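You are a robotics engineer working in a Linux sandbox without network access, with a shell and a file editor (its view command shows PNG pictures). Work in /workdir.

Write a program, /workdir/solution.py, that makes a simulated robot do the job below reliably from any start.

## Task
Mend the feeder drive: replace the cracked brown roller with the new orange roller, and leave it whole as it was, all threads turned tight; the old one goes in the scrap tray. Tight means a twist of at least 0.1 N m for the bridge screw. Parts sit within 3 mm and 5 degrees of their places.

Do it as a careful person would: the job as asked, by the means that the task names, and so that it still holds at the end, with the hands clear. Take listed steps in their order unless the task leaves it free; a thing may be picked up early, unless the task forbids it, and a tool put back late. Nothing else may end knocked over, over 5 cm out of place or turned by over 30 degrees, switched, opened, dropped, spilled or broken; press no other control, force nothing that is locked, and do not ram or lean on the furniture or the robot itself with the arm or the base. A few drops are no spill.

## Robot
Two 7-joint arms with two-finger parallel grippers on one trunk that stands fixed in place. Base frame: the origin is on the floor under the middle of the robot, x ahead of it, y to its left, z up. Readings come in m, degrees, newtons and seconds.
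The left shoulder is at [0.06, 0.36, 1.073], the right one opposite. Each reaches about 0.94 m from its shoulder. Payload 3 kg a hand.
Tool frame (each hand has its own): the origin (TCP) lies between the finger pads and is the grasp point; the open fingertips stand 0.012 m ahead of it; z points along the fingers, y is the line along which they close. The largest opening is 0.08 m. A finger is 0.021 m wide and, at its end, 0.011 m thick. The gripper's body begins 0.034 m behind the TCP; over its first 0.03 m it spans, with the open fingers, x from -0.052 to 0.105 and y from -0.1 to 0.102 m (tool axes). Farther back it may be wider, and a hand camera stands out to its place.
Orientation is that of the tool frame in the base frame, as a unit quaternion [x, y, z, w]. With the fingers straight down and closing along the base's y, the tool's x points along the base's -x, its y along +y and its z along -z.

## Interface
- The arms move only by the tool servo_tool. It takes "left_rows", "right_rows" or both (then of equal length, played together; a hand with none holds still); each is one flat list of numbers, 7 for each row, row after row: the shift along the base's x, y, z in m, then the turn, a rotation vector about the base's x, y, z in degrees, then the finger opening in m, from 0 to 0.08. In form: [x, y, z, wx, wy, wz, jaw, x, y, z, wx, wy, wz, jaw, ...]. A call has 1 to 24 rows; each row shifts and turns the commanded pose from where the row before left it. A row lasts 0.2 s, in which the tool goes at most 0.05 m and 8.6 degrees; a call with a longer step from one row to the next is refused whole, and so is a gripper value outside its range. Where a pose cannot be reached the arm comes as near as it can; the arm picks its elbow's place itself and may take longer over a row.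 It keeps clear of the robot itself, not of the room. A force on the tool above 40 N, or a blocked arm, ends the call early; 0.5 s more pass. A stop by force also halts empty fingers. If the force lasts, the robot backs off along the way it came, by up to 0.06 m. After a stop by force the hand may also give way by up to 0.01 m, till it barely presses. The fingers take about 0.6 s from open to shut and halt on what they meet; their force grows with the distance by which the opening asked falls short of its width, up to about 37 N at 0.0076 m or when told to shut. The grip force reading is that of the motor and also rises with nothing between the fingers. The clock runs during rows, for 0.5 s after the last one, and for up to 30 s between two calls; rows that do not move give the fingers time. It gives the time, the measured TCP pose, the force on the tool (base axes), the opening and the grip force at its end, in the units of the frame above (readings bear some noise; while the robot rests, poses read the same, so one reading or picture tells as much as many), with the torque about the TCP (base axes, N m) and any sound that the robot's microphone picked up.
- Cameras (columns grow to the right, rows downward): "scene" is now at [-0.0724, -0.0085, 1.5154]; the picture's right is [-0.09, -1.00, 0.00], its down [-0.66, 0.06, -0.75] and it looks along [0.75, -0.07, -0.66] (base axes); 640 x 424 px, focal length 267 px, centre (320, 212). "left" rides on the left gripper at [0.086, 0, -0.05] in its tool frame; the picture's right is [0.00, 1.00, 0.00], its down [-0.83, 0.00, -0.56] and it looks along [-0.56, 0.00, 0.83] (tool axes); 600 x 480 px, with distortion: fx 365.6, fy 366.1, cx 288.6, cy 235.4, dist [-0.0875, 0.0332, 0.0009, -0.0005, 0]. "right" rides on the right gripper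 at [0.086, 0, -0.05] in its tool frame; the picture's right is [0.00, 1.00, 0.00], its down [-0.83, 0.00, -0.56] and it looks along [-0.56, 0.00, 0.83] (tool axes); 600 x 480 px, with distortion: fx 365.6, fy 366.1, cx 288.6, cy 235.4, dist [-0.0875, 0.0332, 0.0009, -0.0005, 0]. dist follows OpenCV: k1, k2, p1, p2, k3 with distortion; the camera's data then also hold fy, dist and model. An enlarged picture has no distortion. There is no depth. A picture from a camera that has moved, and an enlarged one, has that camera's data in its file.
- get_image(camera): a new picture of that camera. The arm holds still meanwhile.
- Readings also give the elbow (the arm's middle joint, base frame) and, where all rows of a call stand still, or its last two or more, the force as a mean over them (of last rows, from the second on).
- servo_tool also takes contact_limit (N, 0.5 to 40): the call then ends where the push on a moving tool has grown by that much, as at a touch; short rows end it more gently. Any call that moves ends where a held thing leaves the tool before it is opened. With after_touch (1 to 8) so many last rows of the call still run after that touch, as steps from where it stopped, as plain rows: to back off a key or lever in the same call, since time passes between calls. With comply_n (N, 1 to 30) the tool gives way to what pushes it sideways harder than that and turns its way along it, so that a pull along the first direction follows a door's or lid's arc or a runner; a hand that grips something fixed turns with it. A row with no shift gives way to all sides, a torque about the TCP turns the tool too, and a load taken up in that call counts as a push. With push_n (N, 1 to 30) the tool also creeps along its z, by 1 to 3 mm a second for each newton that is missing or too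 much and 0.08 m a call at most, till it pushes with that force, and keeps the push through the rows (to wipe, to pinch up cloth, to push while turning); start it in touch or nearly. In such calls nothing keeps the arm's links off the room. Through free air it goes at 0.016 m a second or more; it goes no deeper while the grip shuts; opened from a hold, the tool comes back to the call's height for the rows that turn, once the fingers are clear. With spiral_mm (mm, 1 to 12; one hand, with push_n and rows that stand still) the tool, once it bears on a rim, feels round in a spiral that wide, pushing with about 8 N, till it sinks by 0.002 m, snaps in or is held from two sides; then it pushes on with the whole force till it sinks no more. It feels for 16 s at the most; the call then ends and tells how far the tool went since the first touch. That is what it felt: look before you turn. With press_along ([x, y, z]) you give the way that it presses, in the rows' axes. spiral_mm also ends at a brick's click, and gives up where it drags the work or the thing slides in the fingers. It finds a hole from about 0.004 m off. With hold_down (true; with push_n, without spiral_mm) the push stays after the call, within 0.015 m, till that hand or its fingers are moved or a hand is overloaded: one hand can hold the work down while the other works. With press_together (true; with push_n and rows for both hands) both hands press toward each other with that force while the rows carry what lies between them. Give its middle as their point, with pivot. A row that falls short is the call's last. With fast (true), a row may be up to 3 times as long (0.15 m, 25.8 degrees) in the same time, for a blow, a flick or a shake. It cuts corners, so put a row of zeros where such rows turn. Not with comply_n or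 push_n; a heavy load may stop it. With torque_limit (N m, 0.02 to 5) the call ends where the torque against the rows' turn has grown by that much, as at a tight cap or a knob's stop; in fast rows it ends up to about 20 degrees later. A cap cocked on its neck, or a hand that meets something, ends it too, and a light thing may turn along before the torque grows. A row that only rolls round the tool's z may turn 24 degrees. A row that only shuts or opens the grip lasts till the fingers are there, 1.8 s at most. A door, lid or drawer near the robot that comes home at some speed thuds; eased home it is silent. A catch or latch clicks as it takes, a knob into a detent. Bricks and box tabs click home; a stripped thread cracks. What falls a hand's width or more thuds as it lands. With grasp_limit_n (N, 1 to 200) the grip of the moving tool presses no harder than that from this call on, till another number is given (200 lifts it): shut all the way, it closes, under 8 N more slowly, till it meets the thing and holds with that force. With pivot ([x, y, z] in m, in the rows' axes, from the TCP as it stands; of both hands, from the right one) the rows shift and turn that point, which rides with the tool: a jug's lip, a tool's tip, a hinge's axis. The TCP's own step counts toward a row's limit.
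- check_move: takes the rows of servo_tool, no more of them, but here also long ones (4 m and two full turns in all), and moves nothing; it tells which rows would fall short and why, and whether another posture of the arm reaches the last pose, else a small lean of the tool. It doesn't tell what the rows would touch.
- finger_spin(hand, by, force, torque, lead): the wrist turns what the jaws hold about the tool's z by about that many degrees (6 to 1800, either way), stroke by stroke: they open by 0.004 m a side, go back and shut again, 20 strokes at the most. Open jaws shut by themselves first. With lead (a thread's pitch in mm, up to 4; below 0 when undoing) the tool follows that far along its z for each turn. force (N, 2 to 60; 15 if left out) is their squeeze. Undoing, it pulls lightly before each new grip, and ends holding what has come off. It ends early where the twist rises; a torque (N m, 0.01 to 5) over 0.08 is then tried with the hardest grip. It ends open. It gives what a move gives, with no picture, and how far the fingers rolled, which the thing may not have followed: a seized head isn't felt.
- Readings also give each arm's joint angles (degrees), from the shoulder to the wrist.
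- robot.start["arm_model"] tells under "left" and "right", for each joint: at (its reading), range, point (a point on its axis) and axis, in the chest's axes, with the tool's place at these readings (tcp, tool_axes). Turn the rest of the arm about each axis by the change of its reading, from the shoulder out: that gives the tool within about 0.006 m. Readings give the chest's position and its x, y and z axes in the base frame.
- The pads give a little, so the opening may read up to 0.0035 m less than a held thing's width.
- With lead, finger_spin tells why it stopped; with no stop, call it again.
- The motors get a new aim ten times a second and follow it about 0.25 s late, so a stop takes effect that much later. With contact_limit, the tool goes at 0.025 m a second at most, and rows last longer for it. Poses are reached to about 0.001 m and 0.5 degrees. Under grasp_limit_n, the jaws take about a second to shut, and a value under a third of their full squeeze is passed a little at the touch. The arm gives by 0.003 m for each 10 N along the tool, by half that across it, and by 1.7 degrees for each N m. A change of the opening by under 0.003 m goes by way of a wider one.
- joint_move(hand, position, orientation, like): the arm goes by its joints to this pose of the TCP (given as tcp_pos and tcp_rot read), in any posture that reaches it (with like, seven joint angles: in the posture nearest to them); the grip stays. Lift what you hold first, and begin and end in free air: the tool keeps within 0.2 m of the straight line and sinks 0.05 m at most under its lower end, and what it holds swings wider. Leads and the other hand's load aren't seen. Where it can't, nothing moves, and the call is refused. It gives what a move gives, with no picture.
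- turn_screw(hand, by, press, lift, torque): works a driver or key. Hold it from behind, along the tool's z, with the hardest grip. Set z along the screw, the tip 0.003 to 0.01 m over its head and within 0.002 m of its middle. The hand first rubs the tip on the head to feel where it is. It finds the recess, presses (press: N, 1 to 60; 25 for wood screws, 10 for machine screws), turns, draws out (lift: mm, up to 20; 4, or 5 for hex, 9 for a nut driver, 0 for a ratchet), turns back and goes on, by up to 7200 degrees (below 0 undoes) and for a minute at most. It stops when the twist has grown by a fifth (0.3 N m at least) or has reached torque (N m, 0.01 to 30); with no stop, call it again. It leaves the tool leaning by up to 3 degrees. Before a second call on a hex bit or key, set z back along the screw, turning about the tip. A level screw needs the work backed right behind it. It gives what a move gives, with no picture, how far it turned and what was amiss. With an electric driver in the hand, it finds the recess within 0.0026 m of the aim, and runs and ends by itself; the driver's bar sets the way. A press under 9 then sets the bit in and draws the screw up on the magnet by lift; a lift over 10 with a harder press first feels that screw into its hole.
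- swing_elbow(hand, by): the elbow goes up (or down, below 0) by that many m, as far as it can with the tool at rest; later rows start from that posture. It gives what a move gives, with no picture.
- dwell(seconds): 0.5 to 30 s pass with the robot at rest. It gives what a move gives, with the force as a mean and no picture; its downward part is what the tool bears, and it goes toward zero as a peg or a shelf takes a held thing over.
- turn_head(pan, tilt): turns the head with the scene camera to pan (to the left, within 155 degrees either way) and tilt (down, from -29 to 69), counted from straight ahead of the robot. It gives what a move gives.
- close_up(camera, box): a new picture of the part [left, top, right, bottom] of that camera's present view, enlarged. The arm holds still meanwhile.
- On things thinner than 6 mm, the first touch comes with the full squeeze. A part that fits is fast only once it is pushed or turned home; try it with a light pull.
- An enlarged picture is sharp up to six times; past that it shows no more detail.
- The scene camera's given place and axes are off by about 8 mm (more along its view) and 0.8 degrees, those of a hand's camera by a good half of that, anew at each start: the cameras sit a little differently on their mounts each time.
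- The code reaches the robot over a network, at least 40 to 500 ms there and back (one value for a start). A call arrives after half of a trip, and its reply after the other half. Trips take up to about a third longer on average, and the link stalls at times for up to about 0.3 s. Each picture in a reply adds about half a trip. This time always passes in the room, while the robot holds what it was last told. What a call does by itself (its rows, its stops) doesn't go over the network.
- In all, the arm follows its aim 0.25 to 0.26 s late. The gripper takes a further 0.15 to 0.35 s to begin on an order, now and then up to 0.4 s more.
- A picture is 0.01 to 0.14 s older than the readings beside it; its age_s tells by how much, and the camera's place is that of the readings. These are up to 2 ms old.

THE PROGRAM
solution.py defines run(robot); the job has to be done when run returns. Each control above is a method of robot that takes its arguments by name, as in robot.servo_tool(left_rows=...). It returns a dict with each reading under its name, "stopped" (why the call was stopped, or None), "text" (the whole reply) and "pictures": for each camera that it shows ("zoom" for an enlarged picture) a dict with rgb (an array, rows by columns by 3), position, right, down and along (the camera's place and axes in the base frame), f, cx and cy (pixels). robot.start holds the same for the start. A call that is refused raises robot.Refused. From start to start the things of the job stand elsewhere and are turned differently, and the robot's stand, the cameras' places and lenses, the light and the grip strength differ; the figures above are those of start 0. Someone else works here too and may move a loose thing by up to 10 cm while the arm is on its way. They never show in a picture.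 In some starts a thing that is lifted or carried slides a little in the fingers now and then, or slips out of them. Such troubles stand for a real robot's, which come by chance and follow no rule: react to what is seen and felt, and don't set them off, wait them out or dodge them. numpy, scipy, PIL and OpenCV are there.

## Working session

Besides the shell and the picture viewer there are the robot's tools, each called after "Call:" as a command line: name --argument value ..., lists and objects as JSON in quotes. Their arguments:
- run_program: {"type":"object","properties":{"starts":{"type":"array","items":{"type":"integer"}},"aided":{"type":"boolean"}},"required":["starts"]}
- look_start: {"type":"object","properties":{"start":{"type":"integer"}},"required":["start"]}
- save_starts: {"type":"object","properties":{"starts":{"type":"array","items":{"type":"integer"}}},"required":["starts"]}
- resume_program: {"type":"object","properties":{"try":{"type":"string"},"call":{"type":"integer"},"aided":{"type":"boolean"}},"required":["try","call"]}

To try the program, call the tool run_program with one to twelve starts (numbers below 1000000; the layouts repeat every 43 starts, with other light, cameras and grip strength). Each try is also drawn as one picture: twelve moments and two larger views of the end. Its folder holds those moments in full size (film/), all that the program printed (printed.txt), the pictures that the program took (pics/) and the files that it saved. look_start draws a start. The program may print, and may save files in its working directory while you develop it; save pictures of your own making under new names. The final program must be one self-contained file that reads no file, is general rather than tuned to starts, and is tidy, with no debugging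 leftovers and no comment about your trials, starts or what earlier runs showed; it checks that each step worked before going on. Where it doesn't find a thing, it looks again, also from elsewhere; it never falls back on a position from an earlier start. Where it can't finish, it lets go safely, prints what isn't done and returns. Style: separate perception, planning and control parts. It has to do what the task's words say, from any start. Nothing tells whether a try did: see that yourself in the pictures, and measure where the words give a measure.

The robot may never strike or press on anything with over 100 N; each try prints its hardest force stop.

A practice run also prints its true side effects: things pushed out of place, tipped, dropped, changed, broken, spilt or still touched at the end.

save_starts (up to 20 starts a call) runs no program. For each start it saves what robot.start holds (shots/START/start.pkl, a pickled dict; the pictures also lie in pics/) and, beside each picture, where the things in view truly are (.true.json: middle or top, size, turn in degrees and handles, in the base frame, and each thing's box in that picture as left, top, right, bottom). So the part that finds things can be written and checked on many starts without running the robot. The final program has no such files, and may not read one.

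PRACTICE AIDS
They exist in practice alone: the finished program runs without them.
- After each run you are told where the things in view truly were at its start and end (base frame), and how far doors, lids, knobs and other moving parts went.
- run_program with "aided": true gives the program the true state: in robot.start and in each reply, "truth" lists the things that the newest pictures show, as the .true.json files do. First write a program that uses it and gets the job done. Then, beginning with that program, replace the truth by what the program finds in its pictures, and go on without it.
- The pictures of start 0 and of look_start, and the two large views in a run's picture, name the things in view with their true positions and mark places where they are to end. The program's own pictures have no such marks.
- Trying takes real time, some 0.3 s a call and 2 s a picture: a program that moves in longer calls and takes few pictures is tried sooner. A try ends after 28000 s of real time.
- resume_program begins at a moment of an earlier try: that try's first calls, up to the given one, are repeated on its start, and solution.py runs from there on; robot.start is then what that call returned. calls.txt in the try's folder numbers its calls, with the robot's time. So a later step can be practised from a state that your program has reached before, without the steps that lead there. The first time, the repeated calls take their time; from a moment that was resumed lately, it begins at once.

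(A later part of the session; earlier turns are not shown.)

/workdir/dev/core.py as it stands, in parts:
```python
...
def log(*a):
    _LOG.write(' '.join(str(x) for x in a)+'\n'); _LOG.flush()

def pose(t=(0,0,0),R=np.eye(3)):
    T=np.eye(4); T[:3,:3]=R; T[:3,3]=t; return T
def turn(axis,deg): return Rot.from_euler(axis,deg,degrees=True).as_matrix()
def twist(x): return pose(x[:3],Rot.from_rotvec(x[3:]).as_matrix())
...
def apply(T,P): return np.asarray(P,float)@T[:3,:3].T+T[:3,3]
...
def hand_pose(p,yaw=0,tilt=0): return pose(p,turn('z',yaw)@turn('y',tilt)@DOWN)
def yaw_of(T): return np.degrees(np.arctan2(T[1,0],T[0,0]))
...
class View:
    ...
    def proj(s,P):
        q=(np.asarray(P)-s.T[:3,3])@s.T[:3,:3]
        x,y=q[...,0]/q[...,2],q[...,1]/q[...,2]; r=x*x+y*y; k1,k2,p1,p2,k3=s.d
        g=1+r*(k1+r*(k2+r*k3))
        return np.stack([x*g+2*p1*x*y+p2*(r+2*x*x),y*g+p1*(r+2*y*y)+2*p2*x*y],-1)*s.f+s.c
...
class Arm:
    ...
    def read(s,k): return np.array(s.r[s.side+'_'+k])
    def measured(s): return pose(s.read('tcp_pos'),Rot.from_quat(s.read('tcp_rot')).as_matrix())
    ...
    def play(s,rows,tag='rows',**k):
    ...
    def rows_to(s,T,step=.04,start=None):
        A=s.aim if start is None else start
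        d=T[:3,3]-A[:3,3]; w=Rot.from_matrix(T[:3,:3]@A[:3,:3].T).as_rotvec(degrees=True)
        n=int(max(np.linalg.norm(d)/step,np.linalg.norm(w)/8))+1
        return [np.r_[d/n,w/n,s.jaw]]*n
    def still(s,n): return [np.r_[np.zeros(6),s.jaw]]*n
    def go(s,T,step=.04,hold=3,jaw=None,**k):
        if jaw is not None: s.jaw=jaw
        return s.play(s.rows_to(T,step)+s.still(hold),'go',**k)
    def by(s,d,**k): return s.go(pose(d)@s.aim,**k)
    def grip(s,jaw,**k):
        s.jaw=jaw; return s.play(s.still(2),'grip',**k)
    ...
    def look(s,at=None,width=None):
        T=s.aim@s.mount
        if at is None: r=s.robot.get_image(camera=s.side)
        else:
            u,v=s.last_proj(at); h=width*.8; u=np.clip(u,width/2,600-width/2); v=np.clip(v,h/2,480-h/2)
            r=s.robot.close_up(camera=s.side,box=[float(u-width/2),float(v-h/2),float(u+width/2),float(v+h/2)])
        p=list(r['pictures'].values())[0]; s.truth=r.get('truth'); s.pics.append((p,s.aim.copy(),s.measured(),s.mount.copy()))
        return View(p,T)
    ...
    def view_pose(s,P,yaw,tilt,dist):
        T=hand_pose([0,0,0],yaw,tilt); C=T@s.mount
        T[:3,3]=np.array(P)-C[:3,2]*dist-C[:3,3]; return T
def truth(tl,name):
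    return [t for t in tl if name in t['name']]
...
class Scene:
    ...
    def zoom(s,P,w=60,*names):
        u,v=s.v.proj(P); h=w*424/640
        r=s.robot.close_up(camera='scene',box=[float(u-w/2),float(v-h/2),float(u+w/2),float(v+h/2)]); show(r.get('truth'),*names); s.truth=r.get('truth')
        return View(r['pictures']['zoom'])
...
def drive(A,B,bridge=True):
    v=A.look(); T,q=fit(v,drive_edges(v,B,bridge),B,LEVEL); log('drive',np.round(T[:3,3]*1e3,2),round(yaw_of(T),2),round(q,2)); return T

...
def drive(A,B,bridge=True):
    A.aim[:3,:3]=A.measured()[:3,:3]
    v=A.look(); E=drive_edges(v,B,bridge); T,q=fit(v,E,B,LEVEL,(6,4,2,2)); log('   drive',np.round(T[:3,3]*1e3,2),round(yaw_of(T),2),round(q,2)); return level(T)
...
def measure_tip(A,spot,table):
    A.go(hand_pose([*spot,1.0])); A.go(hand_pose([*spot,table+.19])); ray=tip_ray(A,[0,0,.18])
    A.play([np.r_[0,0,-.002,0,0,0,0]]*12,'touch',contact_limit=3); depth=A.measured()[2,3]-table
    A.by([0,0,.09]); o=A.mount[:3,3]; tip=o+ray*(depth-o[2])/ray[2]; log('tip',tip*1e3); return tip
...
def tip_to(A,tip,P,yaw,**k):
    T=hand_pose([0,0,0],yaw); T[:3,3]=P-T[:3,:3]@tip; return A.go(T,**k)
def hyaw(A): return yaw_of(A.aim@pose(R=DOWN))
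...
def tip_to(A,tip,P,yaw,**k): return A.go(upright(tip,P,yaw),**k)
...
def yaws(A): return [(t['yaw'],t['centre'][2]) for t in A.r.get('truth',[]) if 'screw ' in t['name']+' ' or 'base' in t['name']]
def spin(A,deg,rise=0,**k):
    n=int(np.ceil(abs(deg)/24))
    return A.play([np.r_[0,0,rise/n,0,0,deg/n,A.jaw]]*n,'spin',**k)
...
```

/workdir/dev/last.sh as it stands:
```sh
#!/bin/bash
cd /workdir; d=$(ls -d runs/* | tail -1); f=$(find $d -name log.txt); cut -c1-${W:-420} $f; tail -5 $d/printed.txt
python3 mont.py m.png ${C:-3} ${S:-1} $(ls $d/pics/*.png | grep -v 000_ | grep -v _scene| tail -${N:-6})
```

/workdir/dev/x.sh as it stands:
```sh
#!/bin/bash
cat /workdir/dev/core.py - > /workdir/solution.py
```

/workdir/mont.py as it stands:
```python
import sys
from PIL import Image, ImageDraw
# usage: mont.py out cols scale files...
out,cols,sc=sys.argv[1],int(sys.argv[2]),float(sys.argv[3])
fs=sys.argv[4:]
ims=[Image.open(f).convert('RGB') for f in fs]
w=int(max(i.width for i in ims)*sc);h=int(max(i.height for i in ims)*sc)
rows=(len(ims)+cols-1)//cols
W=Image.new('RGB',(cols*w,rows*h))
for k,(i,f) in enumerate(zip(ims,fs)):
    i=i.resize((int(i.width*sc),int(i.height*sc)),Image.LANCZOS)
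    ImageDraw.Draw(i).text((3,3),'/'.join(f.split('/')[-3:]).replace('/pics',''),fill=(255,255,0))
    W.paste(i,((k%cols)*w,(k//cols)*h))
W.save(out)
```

View /workdir/m.png

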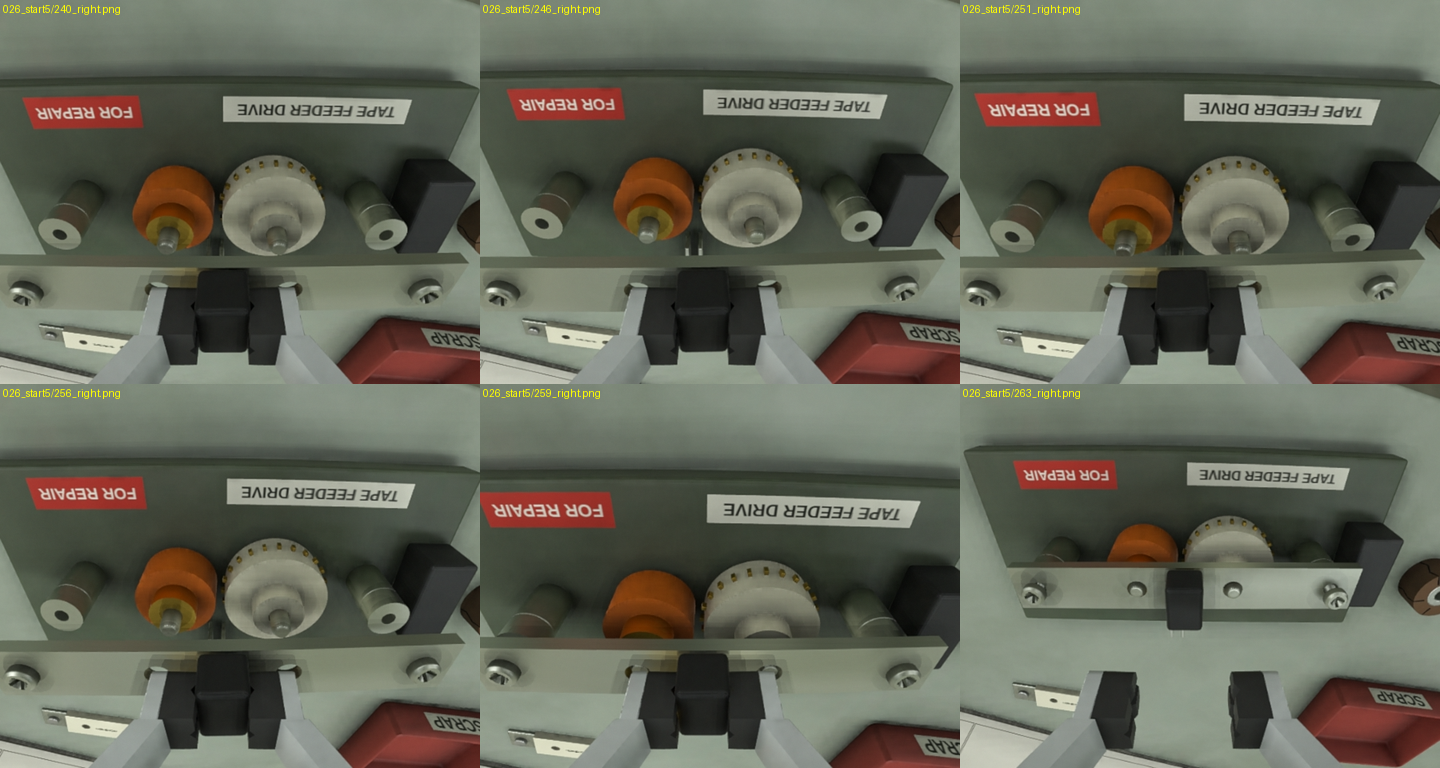

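```bash
cd /workdir && tail -1 runs/026_start5/calls.txt; dev/x.sh <<'EOF'
def finger_in(A,B,u,S=290):
    A.go(hand_pose(apply(B,[u,0,.095]),0),jaw=.019); B=drive(A,B)
    lo=A.read('joint angles')[6]-119+18; spin(A,lo+S); A.aim=A.measured()
    A.go(hand_pose(apply(B,[u,0,.0655]),lo+S),step=.01)
    for i in range(6):
        A.grip(0); A.play([np.r_[0,0,-.0005,0,0,0,0]]+[np.r_[0,0,-.0008/13,0,0,-S/13,0]]*13,'in',torque_limit=.15); log('    ',yaws(A))
        A.grip(.019)
        back=(lo+S-hyaw(A))%360
        if i<5: spin(A,back,.0013)
    A.by([0,0,.035],hold=0); spin(A,-hyaw(A) if back>200 else -lo-S+back); return B
def run(robot):
    R=Arm(robot,'right'); R.mount=twist(np.array([0.083365, 0.002824, -0.04578, -0.463293, -0.466174, 1.523359]))
    B=pose([.6455,.027,.74],turn('z',-77.5)); Y=yaw_of(B)
    for u in(-.07,.07): B=finger_in(R,B,u)
    sd=np.array([.783,-.302,.903])
    R.go(hand_pose([.65,-.15,1.0]),jaw=.06)
    R.go(hand_pose(sd+[0,0,.1])); R.look(); R.go(hand_pose(sd+[0,0,.06])); R.look(); R.go(hand_pose(sd+[0,0,.021]),step=.02); R.look(); R.grip(0); home=R.aim.copy(); R.by([0,0,.09],step=.02)
    tip=measure_tip(R,[.65,-.3],.74)
    u=.07
    tip_to(R,tip,apply(B,[u,0,.085]),0); tip_to(R,tip,apply(B,[u,0,.06]),20); B=drive(R,B); tip_to(R,tip,apply(B,[u,0,.057]),20)
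    log('B',repr(B.tolist()),repr(tip.tolist()))
    R.play(R.still(5),'press',push_n=10)
    for i in range(12):
        R.play([np.r_[0,0,0,0,0,-8,0]]+R.still(1),'t',push_n=10); log('    ',yaws(R))
    pickle.dump(R.pics,open('pics.pkl','wb'))
EOF
```

```text
224 311.5 s get_image
```

Call:
resume_program --try "026_start5" --call 224 --aided true

```text
start 5: the program ran to its end; ended at 473 s after 90 calls; force stops 4, the hardest at 40 N; side effects: fd driver is still touched; picture: runs/027_start5/film.png
truly, at the start (base frame, m): feeder drive base middle [0.647, 0.029, 0.767], turned -78.0 degrees; tape sprocket middle [0.642, 0.051, 0.772], turned -78.0 degrees; new orange roller middle [0.718, -0.181, 0.749], turned -25.0 degrees; brass spacer middle [0.651, 0.007, 0.781], turned -78.0 degrees; steel bridge middle [0.647, 0.029, 0.797], turned -78.0 degrees; bridge screw middle [0.632, 0.097, 0.789], turned -78.0 degrees; bridge screw middle [0.661, -0.04, 0.789], turned -78.0 degrees; cracked brown roller middle [0.651, 0.007, 0.768], turned -78.0 degrees; scrap top [0.8, 0.25, 0.744], turned -90.0 degrees; scrap tray middle [0.8, 0.25, 0.755], turned -90.0 degrees; cross screwdriver middle [0.782, -0.306, 0.846], turned -107.0 degrees
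truly, at the end (base frame, m): feeder drive base middle [0.649, 0.029, 0.767], turned -79.0 degrees; tape sprocket middle [0.644, 0.051, 0.772], turned -79.0 degrees; new orange roller middle [0.653, 0.007, 0.768], turned 49.0 degrees; steel bridge middle [0.649, 0.029, 0.797], turned -79.0 degrees; bridge screw middle [0.662, -0.04, 0.789], turned -68.0 degrees; cracked brown roller middle [0.638, 0.198, 0.749], turned -155.0 degrees; scrap top [0.8, 0.25, 0.744], turned -90.0 degrees; cross screwdriver middle [0.658, -0.042, 0.895], turned -171.0 degrees; leaflet middle [1.012, -0.065, 0.873], turned -105.0 degrees; scrap tray middle [0.8, 0.25, 0.755], turned -90.0 degrees
```

```bash
cd /workdir && W=200 N=7 C=4 S=0.7 dev/last.sh | grep -v "r spin\|r grip\|r go"
```

```text
   drive [647.12  35.5  738.75] -77.47 0.59
r in t=324.8 [638.3  98.4 811.1] ang [  0.9  -0.3 -59.6] F [ 7.2 -9.1 13.6] M [-0.18  0.    0.09] gap 0.0001 30.8 
     [(-77.0, 0.767), (16.0, 0.793)]
r in t=331.9 [635.1 100.  803.8] ang [-0.5  0.1 19.2] F [-0.1 -0.4  0.8] M [-0.09 -0.06 -0.02] gap 0.0096 39.0 stops so far: 1, the hardest at 40 N | stopped in row 5 (right hand): the torque grew by 
     [(-76.0, 0.767), (36.0, 0.793)]
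r in t=340.8 [634.7 102.4 804.2] ang [ -0.1   1.  -59.1] F [-0.5  7.9  0. ] M [-0.01 -0.01  0.05] gap 0.0095 39.4 stops so far: 1, the hardest at 40 N
     [(-79.0, 0.767), (-165.0, 0.792)]
r in t=351.5 [637.3  97.9 804.7] ang [  0.1   0.5 -59.5] F [ 2.6 -1.5  1.3] M [-0.09  0.04 -0.02] gap 0.0097 39.0 stops so far: 1, the hardest at 40 N
     [(-79.0, 0.767), (-92.0, 0.791)]
r in t=359.0 [633.3  99.  803.8] ang [   0.2    0.1 -109.5] F [-1.5 -5.9  3.4] M [-0.09  0.06  0.01] gap 0.0093 38.8 right hand out of reach, approached as far as the arm can: row 7 (row 7: joint 7 at
     [(-78.0, 0.767), (142.0, 0.791)]
r in t=369.9 [633.2 101.5 804.5] ang [ -0.3   0.4 -58.6] F [-0.7  4.   2. ] M [0.   0.06 0.01] gap 0.0097 39.2 stops so far: 2, the hardest at 40 N
     [(-79.0, 0.767), (-144.0, 0.79)]
   drive [648.25  29.03 741.42] -78.82 0.69
r in t=385.2 [661.  -41.5 805.4] ang [  -0.1   -0.4 -103.3] F [-7.1 -3.2  3.5] M [0.   0.11 0.03] gap 0.0093 39.1 stops so far: 2, the hardest at 40 N
     [(-79.0, 0.767), (2.0, 0.793)]
r in t=395.1 [662.3 -39.5 805.1] ang [  -0.4   -0.  -103.2] F [-1.8  2.1  2.2] M [0.   0.   0.01] gap 0.0096 38.6 stops so far: 2, the hardest at 40 N
     [(-79.0, 0.767), (74.0, 0.792)]
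r in t=404.6 [662.2 -39.6 802.3] ang [  -0.3   -0.1 -103.2] F [-4.8 -1.   3.7] M [-0.05  0.01  0.  ] gap 0.0093 39.0 stops so far: 2, the hardest at 40 N
     [(-79.0, 0.767), (147.0, 0.791)]
r in t=412.0 [662.7 -39.5 804.5] ang [  -0.1    0.1 -126.4] F [-1.  -0.9  2. ] M [ 0.    0.05 -0.03] gap 0.0096 39.3 right hand out of reach, approached as far as the arm can: row 6 (row 6: joint 7 at
     [(-80.0, 0.767), (43.0, 0.791)]
r in t=422.5 [662.2 -38.1 804.5] ang [   0.     0.2 -102.9] F [1.4 2.3 2.4] M [-0.1  -0.04 -0.02] gap 0.0094 39.0 stops so far: 3, the hardest at 40 N
     [(-79.0, 0.767), (113.0, 0.79)]
r in t=429.8 [662.2 -38.8 803.4] ang [  -0.2    0.1 -126.4] F [-0.9  0.3  3.1] M [0.07 0.03 0.04] gap 0.0093 38.8 right hand out of reach, approached as far as the arm can: row 9 (row 9: joint 7 at it
     [(-79.0, 0.767), (-42.0, 0.79)]
   tip px [304.1175 228.0879] 76.6785 4.56069436644845
r touch t=451.6 [ 649.8 -300.8  920.3] ang [0.  0.  0.1] F [-0.3  0.4  0.5] M [-0.05  0.01 -0.02] gap 0.0284 39.4 stops so far: 4, the hardest at 40 N | stopped in row 7 (right hand): the force on the
tip [  3.8077   0.9075 180.3   ]
   drive [648.47  28.17 742.03] -79.66 0.74
B [[0.17946523122120717, 0.983764316685007, 0.0, 0.6484731120166106], [-0.983764316685007, 0.17946523122120717, -0.0, 0.028167207832891592], [-0.0, 0.0, 1.0, 0.7420259359418364], [0.0, 0.0, 0.0, 1.0]]
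r press t=461.1 [661.1 -40.3 974.1] ang [ 1.   0.3 19.9] F [-0.8 -0.4  9.5] M [0.13 0.17 0.  ] gap 0.0284 38.7 stops so far: 4, the hardest at 40 N
r t t=462.1 [660.9 -40.  974. ] ang [ 1.1  0.1 12.5] F [-0.9  0.5 10.1] M [0.08 0.15 0.02] gap 0.0284 39.0 stops so far: 4, the hardest at 40 N
     [(-79.0, 0.767), (-144.0, 0.79), (-43.0, 0.79)]
r t t=463.2 [660.6 -40.5 974. ] ang [1.1 0.  4.2] F [0.1 0.  9.6] M [-0.03  0.04  0.  ] gap 0.0284 39.0 stops so far: 4, the hardest at 40 N
     [(-79.0, 0.767), (-144.0, 0.79), (-43.0, 0.79)]
r t t=464.2 [660.9 -40.8 973.9] ang [ 0.9 -0.  -3.8] F [-0.2  0.   9.2] M [-0.01  0.2   0.  ] gap 0.0284 39.0 stops so far: 4, the hardest at 40 N
     [(-79.0, 0.767), (-144.0, 0.79), (-43.0, 0.79)]
r t t=465.2 [661.3 -40.1 973.9] ang [  0.9  -0.3 -11.6] F [-1.4 -0.9  9.3] M [-0.04  0.2   0.  ] gap 0.0284 38.7 stops so far: 4, the hardest at 40 N
     [(-79.0, 0.767), (-144.0, 0.79), (-43.0, 0.79)]
r t t=466.2 [661.  -40.6 974. ] ang [  1.   -0.4 -19.5] F [-0.8 -0.2  8.3] M [-0.01  0.16 -0.01] gap 0.0284 39.0 stops so far: 4, the hardest at 40 N
     [(-79.0, 0.767), (-144.0, 0.79), (-43.0, 0.79)]
r t t=467.2 [661.3 -40.4 974. ] ang [  0.7  -0.6 -27.7] F [-0.7 -0.7  8.1] M [-0.17  0.11  0.02] gap 0.0284 38.9 stops so far: 4, the hardest at 40 N
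     [(-79.0, 0.767), (-144.0, 0.79), (-43.0, 0.79)]
r t t=468.2 [660.9 -40.5 974.1] ang [  0.7  -0.6 -35.6] F [-1.7  0.5 10.9] M [-0.05  0.3  -0.02] gap 0.0284 39.0 stops so far: 4, the hardest at 40 N
     [(-79.0, 0.767), (-144.0, 0.79), (-43.0, 0.79)]
r t t=469.2 [661.1 -40.5 973.9] ang [  0.5  -0.8 -43.4] F [-1.  -0.3  7.4] M [-0.02  0.13  0.02] gap 0.0284 39.2 stops so far: 4, the hardest at 40 N
     [(-79.0, 0.767), (-144.0, 0.79), (-43.0, 0.79)]
r t t=470.2 [661.6 -40.6 972.6] ang [  0.6  -0.9 -51.6] F [ 0.3 -1.2  8.9] M [0.   0.05 0.01] gap 0.0284 38.8 stops so far: 4, the hardest at 40 N
     [(-79.0, 0.767), (-144.0, 0.79), (-45.0, 0.79)]
r t t=471.3 [661.8 -40.5 972.6] ang [  0.3  -0.9 -59.7] F [-0.3  0.2  7.9] M [0.   0.2  0.01] gap 0.0284 38.7 stops so far: 4, the hardest at 40 N
     [(-79.0, 0.767), (-144.0, 0.79), (-53.0, 0.79)]
r t t=472.3 [661.5 -40.7 972.6] ang [  0.1  -1.  -67.6] F [ 0.5 -0.4  7.7] M [ 0.01  0.11 -0.01] gap 0.0284 38.6 stops so far: 4, the hardest at 40 N
     [(-79.0, 0.767), (-144.0, 0.79), (-61.0, 0.789)]
r t t=473.3 [661.8 -40.3 972.5] ang [ -0.1  -1.1 -75.7] F [-0.9  0.   7.9] M [-0.08  0.14  0.01] gap 0.0284 38.5 stops so far: 4, the hardest at 40 N
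     [(-79.0, 0.767), (-144.0, 0.79), (-68.0, 0.789)]
```

View /workdir/m.png

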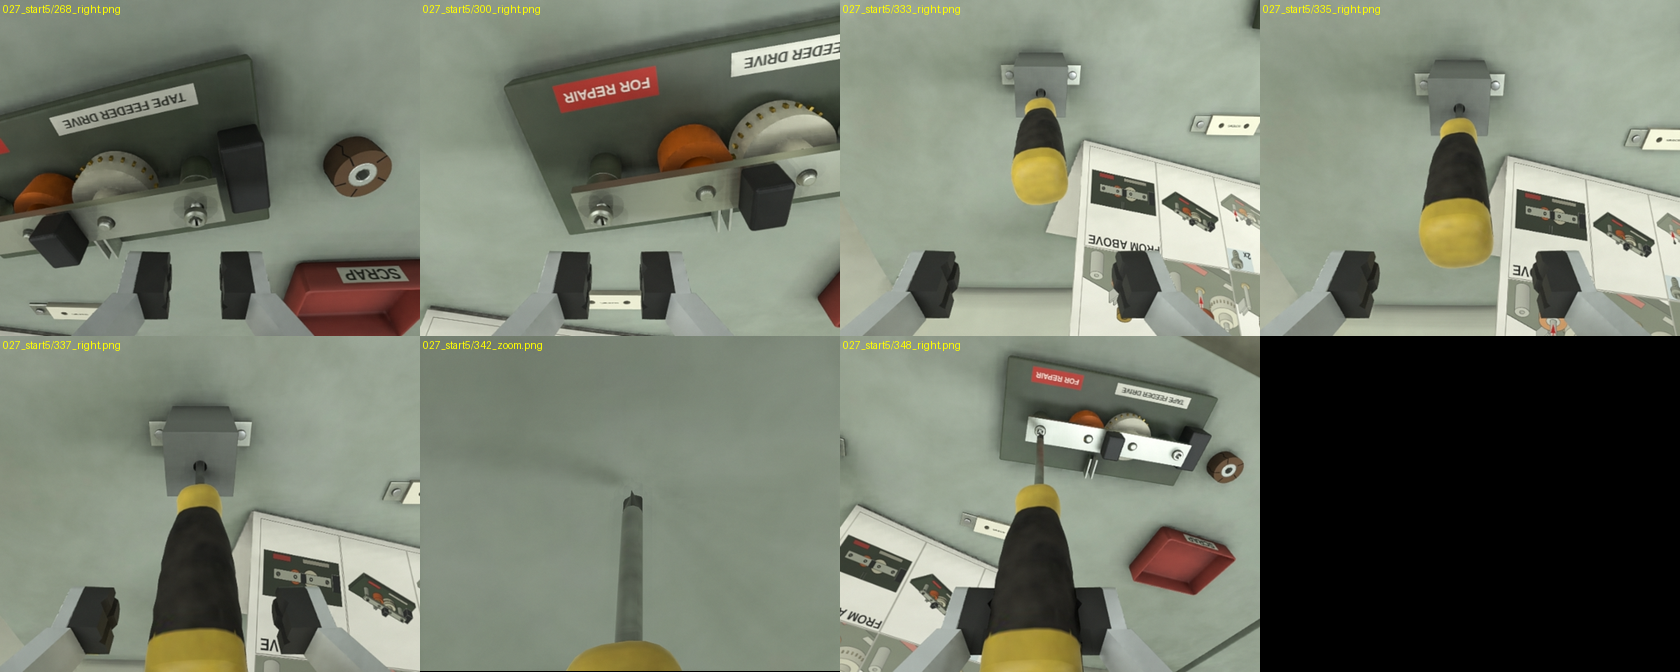

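```bash
cd /workdir && grep -n -B2 "above 40\|force on the tool" runs/027_start5/log.txt | grep -v "^--" | cut -c1-330 | head -24; tail -1 runs/027_start5/calls.txt; dev/x.sh <<'EOF'
def run(robot):
    R=Arm(robot,'right')
    def mean(n=6):
        return np.mean([robot.dwell(seconds=.5)['right_moment'][2] for i in range(n)]).round(3)
    R.by([0,0,.01]); spin(R,180); R.play(R.still(5),'press',push_n=10)
    for i in range(24):
        R.play([np.r_[0,0,0,0,0,-8,0]]+R.still(1),'t',push_n=10); log('    ',yaws(R))
EOF
```

```text
7-     [(-77.0, 0.767), (16.0, 0.793)]
8-r grip t=326.5 [638.8 100.6 811.4] ang [  1.   -0.4 -59.5] F [-0.4 -0.8  0.4] M [0.   0.03 0.01] gap 0.0191 0.0 
9:r spin t=328.7 [633.1 103.7 803.6] ang [-0.3 -0.5 90.9] F [-0.3 -1.3  1.1] M [-0.03 -0.02 -0.02] gap 0.0191 0.1 stops so far: 1, the hardest at 40 N | stopped in row 9 (right hand): the force on the tool passed its limit at 40 N (the readings are from after the stop); the commanded pose is now the measured one
22-     [(-79.0, 0.767), (-92.0, 0.791)]
23-r grip t=352.9 [635.1  99.2 803.5] ang [  0.    0.5 -58.9] F [-0.7  1.   2.5] M [-0.05  0.01 -0.02] gap 0.0185 0.0 stops so far: 1, the hardest at 40 N
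24:r spin t=354.5 [635.3  99.3 804.6] ang [-0.4  0.1 19.7] F [-0.3  0.   1.3] M [-0.04  0.   -0.03] gap 0.0188 0.2 stops so far: 2, the hardest at 40 N | stopped in row 5 (right hand): the force on the tool passed its limit at 40 N (the readings are from after the stop); the commanded pose is now the measured one
52-     [(-79.0, 0.767), (147.0, 0.791)]
53-r grip t=406.4 [662.2 -39.5 802.4] ang [  -0.4   -0.  -103.2] F [-0.2 -0.7 -0.3] M [ 0.04  0.   -0.03] gap 0.0193 0.0 stops so far: 2, the hardest at 40 N
54:r spin t=408.0 [662.7 -39.  804.4] ang [ -0.   -0.1 -24. ] F [ 0.1 -0.9 -0.8] M [ 0.01  0.03 -0.02] gap 0.0193 0.2 stops so far: 3, the hardest at 40 N | stopped in row 5 (right hand): the force on the tool passed its limit at 40 N (the readings are from after the stop); the commanded pose is now the measured one
62-     [(-79.0, 0.767), (113.0, 0.79)]
63-r grip t=423.9 [661.5 -39.5 804.6] ang [   0.1    0.2 -102.3] F [-0.6  0.7  2.6] M [-0.01  0.03  0.01] gap 0.0183 0.0 stops so far: 3, the hardest at 40 N
64:r spin t=426.0 [662.6 -41.1 804.3] ang [-0.1  0.1 28.7] F [-0.4 -0.6  0.3] M [-0.02 -0.06  0.01] gap 0.0183 0.0 stops so far: 4, the hardest at 40 N | stopped in row 8 (right hand): the force on the tool passed its limit at 40 N (the readings are from after the stop); the commanded pose is now the measured one
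78-r go t=449.4 [ 650.7 -299.   929.8] ang [0.  0.  0.1] F [-0.6  0.1 -0.8] M [ 0.01 -0.01  0.  ] gap 0.0284 38.8 stops so far: 4, the hardest at 40 N
79-   tip px [304.1175 228.0879] 76.6785 4.56069436644845
80:r touch t=451.6 [ 649.8 -300.8  920.3] ang [0.  0.  0.1] F [-0.3  0.4  0.5] M [-0.05  0.01 -0.02] gap 0.0284 39.4 stops so far: 4, the hardest at 40 N | stopped in row 7 (right hand): the force on the tool changed by as much as was asked
314 473.3 s servo_tool
```

Call:
resume_program --try "027_start5" --call 314 --aided true

```text
start 5: the program ran to its end; ended at 507 s after 27 calls; force stops 3, the hardest at 40 N; side effects: fd bridge is still touched; picture: runs/028_start5/film.png
truly, at the start (base frame, m): feeder drive base middle [0.647, 0.029, 0.767], turned -78.0 degrees; tape sprocket middle [0.642, 0.051, 0.772], turned -78.0 degrees; new orange roller middle [0.718, -0.181, 0.749], turned -25.0 degrees; brass spacer middle [0.651, 0.007, 0.781], turned -78.0 degrees; steel bridge middle [0.647, 0.029, 0.797], turned -78.0 degrees; bridge screw middle [0.632, 0.097, 0.789], turned -78.0 degrees; bridge screw middle [0.661, -0.04, 0.789], turned -78.0 degrees; cracked brown roller middle [0.651, 0.007, 0.768], turned -78.0 degrees; scrap top [0.8, 0.25, 0.744], turned -90.0 degrees; scrap tray middle [0.8, 0.25, 0.755], turned -90.0 degrees; cross screwdriver middle [0.782, -0.306, 0.846], turned -107.0 degrees
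truly, at the end (base frame, m): feeder drive base middle [0.65, 0.014, 0.767], turned -78.0 degrees; tape sprocket middle [0.645, 0.036, 0.772], turned -78.0 degrees; new orange roller middle [0.654, -0.008, 0.768], turned 50.0 degrees; steel bridge middle [0.649, 0.014, 0.797], turned -78.0 degrees; bridge screw middle [0.636, 0.082, 0.791], turned -64.0 degrees; cracked brown roller middle [0.638, 0.198, 0.749], turned -155.0 degrees; scrap top [0.8, 0.25, 0.744], turned -90.0 degrees; scrap tray middle [0.8, 0.25, 0.755], turned -90.0 degrees
```

```bash
cd /workdir && d=$(ls -d runs/* | tail -1); sed 's/stops so far: 4, the hardest at 40 N//' $d/log.txt | paste - - | cut -c1-260; cat $d/printed.txt
```

```text
r go t=479.0 [532.2 101.7 852.6] ang [  -0.3   -1.8 -167.7] F [ 0.3  1.1 -0.1] M [ 0.01 -0.02 -0.02] gap 0.0 30.6 stops so far: 3, the hardest at 40 N	r spin t=480.9 [533.5 102.2 851.7] ang [  1.8   0.2 -68.4] F [-0.4 -0.3  0.3] M [0.01 0.   0.01] gap 0.0 31.0
r press t=482.5 [534.2 102.9 831.5] ang [  1.8   0.3 -68.4] F [ 0.1  0.3 -0.7] M [0.02 0.02 0.02] gap 0.0 30.0 stops so far: 3, the hardest at 40 N	r t t=483.6 [534.7 101.1 821.5] ang [  1.8   0.1 -76.4] F [0.2 0.7 0.5] M [ 0.    0.   -0.02] gap 0.0 29.9 stops
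     [(-79.0, 0.767), (-65.0, 0.791), (-97.0, 0.789)]	r t t=484.6 [533.3 103.3 814.6] ang [  1.8  -0.2 -84.3] F [-0.1  0.7 -0.2] M [-0.03  0.02  0.  ] gap 0.0 30.4 stops so far: 3, the hardest at 40 N
     [(-79.0, 0.767), (-65.0, 0.791), (-97.0, 0.789)]	r t t=485.6 [535.1 103.5 805. ] ang [  1.7  -0.4 -92.6] F [-0.3 -1.1  0. ] M [-0.02  0.   -0.01] gap 0.0 29.9 stops so far: 3, the hardest at 40 N
     [(-79.0, 0.767), (-65.0, 0.791), (-97.0, 0.789)]	r t t=486.6 [535.  101.4 796.3] ang [   1.6   -0.9 -100.6] F [0.4 0.  0.7] M [0.03 0.01 0.  ] gap 0.0 30.0 stops so far: 3, the hardest at 40 N
     [(-79.0, 0.767), (-65.0, 0.791), (-97.0, 0.789)]	r t t=487.6 [536.  102.1 788.1] ang [   1.4   -0.8 -108.3] F [-1.   0.4 -0.2] M [ 0.01 -0.02  0.  ] gap 0.0 30.2 stops so far: 3, the hardest at 40 N
     [(-79.0, 0.767), (-65.0, 0.791), (-97.0, 0.789)]	r t t=488.6 [535.9 101.1 781.1] ang [   1.3   -1.2 -116.5] F [ 0.9 -0.1  0.4] M [ 0.02 -0.02  0.02] gap 0.0 29.9 stops so far: 3, the hardest at 40 N
     [(-79.0, 0.767), (-65.0, 0.791), (-97.0, 0.789)]	r t t=489.6 [535.8 100.7 772.3] ang [   1.1   -1.4 -124.2] F [0.3 0.  0. ] M [0.01 0.   0.01] gap 0.0 30.2 stops so far: 3, the hardest at 40 N
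     [(-79.0, 0.767), (-65.0, 0.791), (-97.0, 0.789)]	r t t=490.6 [536.2 102.4 763. ] ang [   0.9   -1.6 -132.6] F [-0.5  0.4 -0.2] M [-0.03 -0.04  0.01] gap 0.0 30.6 stops so far: 3, the hardest at 40 N
     [(-79.0, 0.767), (-65.0, 0.791), (-97.0, 0.789)]	r t t=491.6 [536.6 100.3 754.4] ang [   0.7   -1.8 -140.4] F [ 0.  -0.5 -0.3] M [-0.04  0.    0.01] gap 0.0 29.7 stops so far: 3, the hardest at 40 N
     [(-79.0, 0.767), (-65.0, 0.791), (-97.0, 0.789)]	r t t=492.6 [535.5 101.3 752.5] ang [   0.6   -1.6 -148.5] F [-3.8 -4.1 10.1] M [ 0.03  0.03 -0.04] gap 0.0 30.1 stops so far: 3, the hardest at 40 N
     [(-79.0, 0.767), (-65.0, 0.791), (-97.0, 0.789)]	r t t=493.7 [534.6 101.5 752.6] ang [   0.5   -1.3 -156.6] F [-5.1 -2.9 10.6] M [ 0.09 -0.02  0.02] gap 0.0 30.1 stops so far: 3, the hardest at 40 N
     [(-79.0, 0.767), (-65.0, 0.791), (-97.0, 0.789)]	r t t=494.7 [533.  102.9 752.1] ang [  -0.    -1.6 -164.4] F [-7.6  0.4  9.8] M [0.11 0.04 0.09] gap 0.0 29.9 stops so far: 3, the hardest at 40 N
     [(-79.0, 0.767), (-65.0, 0.791), (-97.0, 0.789)]	r t t=495.7 [532.4 103.6 751.7] ang [  -0.4   -1.2 -172.2] F [-7.6  3.   9.9] M [ 0.15 -0.01  0.12] gap 0.0 30.0 stops so far: 3, the hardest at 40 N
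     [(-79.0, 0.767), (-65.0, 0.791), (-97.0, 0.789)]	r t t=496.7 [532.4 104.5 752.1] ang [  -0.7   -1.  -179.9] F [-6.9  4.   9.3] M [0.14 0.01 0.09] gap 0.0 30.6 stops so far: 3, the hardest at 40 N
     [(-79.0, 0.767), (-65.0, 0.791), (-97.0, 0.789)]	r t t=497.7 [532.2 104.6 752.6] ang [ -0.9  -1.  172. ] F [-7.3  3.8  9.4] M [ 0.14 -0.01  0.08] gap 0.0 30.5 stops so far: 3, the hardest at 40 N
     [(-79.0, 0.767), (-65.0, 0.791), (-97.0, 0.789)]	r t t=498.7 [532.4 104.6 752.6] ang [ -0.9  -0.9 164.1] F [-5.7  6.2  8.6] M [ 0.13 -0.02  0.06] gap 0.0 30.2 stops so far: 3, the hardest at 40 N
     [(-79.0, 0.767), (-65.0, 0.791), (-97.0, 0.789)]	r t t=499.8 [532.7 105.1 752.6] ang [ -0.9  -1.1 155.9] F [-5.9  6.4  8.8] M [ 0.13 -0.06  0.06] gap 0.0 30.3 stops so far: 3, the hardest at 40 N
     [(-79.0, 0.767), (-65.0, 0.791), (-97.0, 0.789)]	r t t=500.8 [533.6 105.  752. ] ang [ -1.2  -0.6 147.9] F [-3.2  8.   7.4] M [ 0.12 -0.06  0.09] gap 0.0 30.6 stops so far: 3, the hardest at 40 N
     [(-79.0, 0.767), (-65.0, 0.791), (-97.0, 0.789)]	r t t=501.8 [533.6 106.5 752.2] ang [ -1.3  -0.3 140. ] F [-3.5  7.9 10.8] M [ 0.1  -0.07  0.08] gap 0.0 30.2 stops so far: 3, the hardest at 40 N
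     [(-79.0, 0.767), (-65.0, 0.791), (-97.0, 0.789)]	r t t=502.8 [533.5 106.9 752. ] ang [ -1.5  -0.5 131.7] F [-2.5  7.9 10.6] M [ 0.09 -0.11  0.06] gap 0.0 29.7 stops so far: 3, the hardest at 40 N
     [(-79.0, 0.767), (-65.0, 0.791), (-97.0, 0.789)]	r t t=503.8 [533.9 107.2 752. ] ang [ -1.3  -0.1 123.8] F [-0.7  8.9  8.9] M [ 0.07 -0.09  0.08] gap 0.0 30.2 stops so far: 3, the hardest at 40 N
     [(-79.0, 0.767), (-65.0, 0.791), (-97.0, 0.789)]	r t t=504.8 [535.  104.8 751.8] ang [ -1.5   0.2 115.6] F [-0.5  7.8 10.1] M [ 0.05 -0.14  0.03] gap 0.0 29.8 stops so far: 3, the hardest at 40 N
     [(-79.0, 0.767), (-65.0, 0.791), (-97.0, 0.789)]	r t t=505.8 [535.4 105.1 751.8] ang [ -1.4  -0.1 108.7] F [1.4 9.5 9.8] M [-0.26 -0.19  0.6 ] gap 0.0 30.4 stops so far: 3, the hardest at 40 N
     [(-79.0, 0.767), (-65.0, 0.791), (-96.0, 0.789)]	r t t=506.8 [536.7 106.8 753. ] ang [ -1.3  -0.1 101. ] F [ 1.9 12.2  9.3] M [-0.22 -0.25  0.69] gap 0.0 30.3 stops so far: 3, the hardest at 40 N
     [(-78.0, 0.767), (-64.0, 0.791), (-95.0, 0.789)]	
```

```bash
cd /workdir && dev/x.sh <<'EOF'
def run(robot):
    R=Arm(robot,'right'); L=Arm(robot,'left'); D={}
    a=R.rows_to(hand_pose([.45,-.45,1.08]),.02); b=L.rows_to(hand_pose([.45,.45,1.08]),.02)
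    R.go(hand_pose([.45,-.45,1.08])); L.go(hand_pose([.45,.45,1.08]))
    r=robot.get_image(camera='scene'); D['scene']=r['pictures']['scene']; D['truth']=tl=r['truth']; v=View(D['scene'])
    uv=v.proj([[.5,-.55,.74],[.5,.42,.74],[.95,-.55,.74],[.95,.42,.74],[.9,-.4,.97]]); lo=uv.min(0); hi=uv.max(0)
    D['zoom']=robot.close_up(camera='scene',box=[*map(float,lo),*map(float,hi)])['pictures']['zoom']
    c=lambda n:np.array(truth(tl,n)[0]['centre'])
    b=truth(tl,'base')[0]; B=pose([*c('base')[:2],.74],turn('z',b['yaw']))
    def snap(A,k): A.aim=A.measured(); A.look(); D[k]=A.pics[-1]
    R.go(hand_pose([.55,-.15,1.03])); 
    R.go(R.view_pose(apply(B,[0,0,.02]),0,0,.36)); snap(R,'far')
    R.go(R.view_pose(apply(B,[0,-.01,.02]),b['yaw']+90,0,.22)); snap(R,'near')
    R.by([0,0,.1]); R.go(R.view_pose(c('orange'),0,0,.36)); snap(R,'roller')
    R.go(R.view_pose(c('driver')+[0,0,.09],0,0,.2)); snap(R,'driver')
    L.go(L.view_pose(c('scrap tray'),0,0,.28)); snap(L,'tray')
    pickle.dump(D,open('d.pkl','wb'))
    if abs(b['yaw']+78)<.5:
        L.go(hand_pose([.45,.45,1.08])); 
        R.go(hand_pose([.55,-.1,1.2],0))
        for yw in(0,45,90,135):
            R.go(hand_pose([.55,-.1,1.2],yw)); Scene(robot).zoom([.55,-.1,1.3],220)
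EOF
```

```text
(no output)
```

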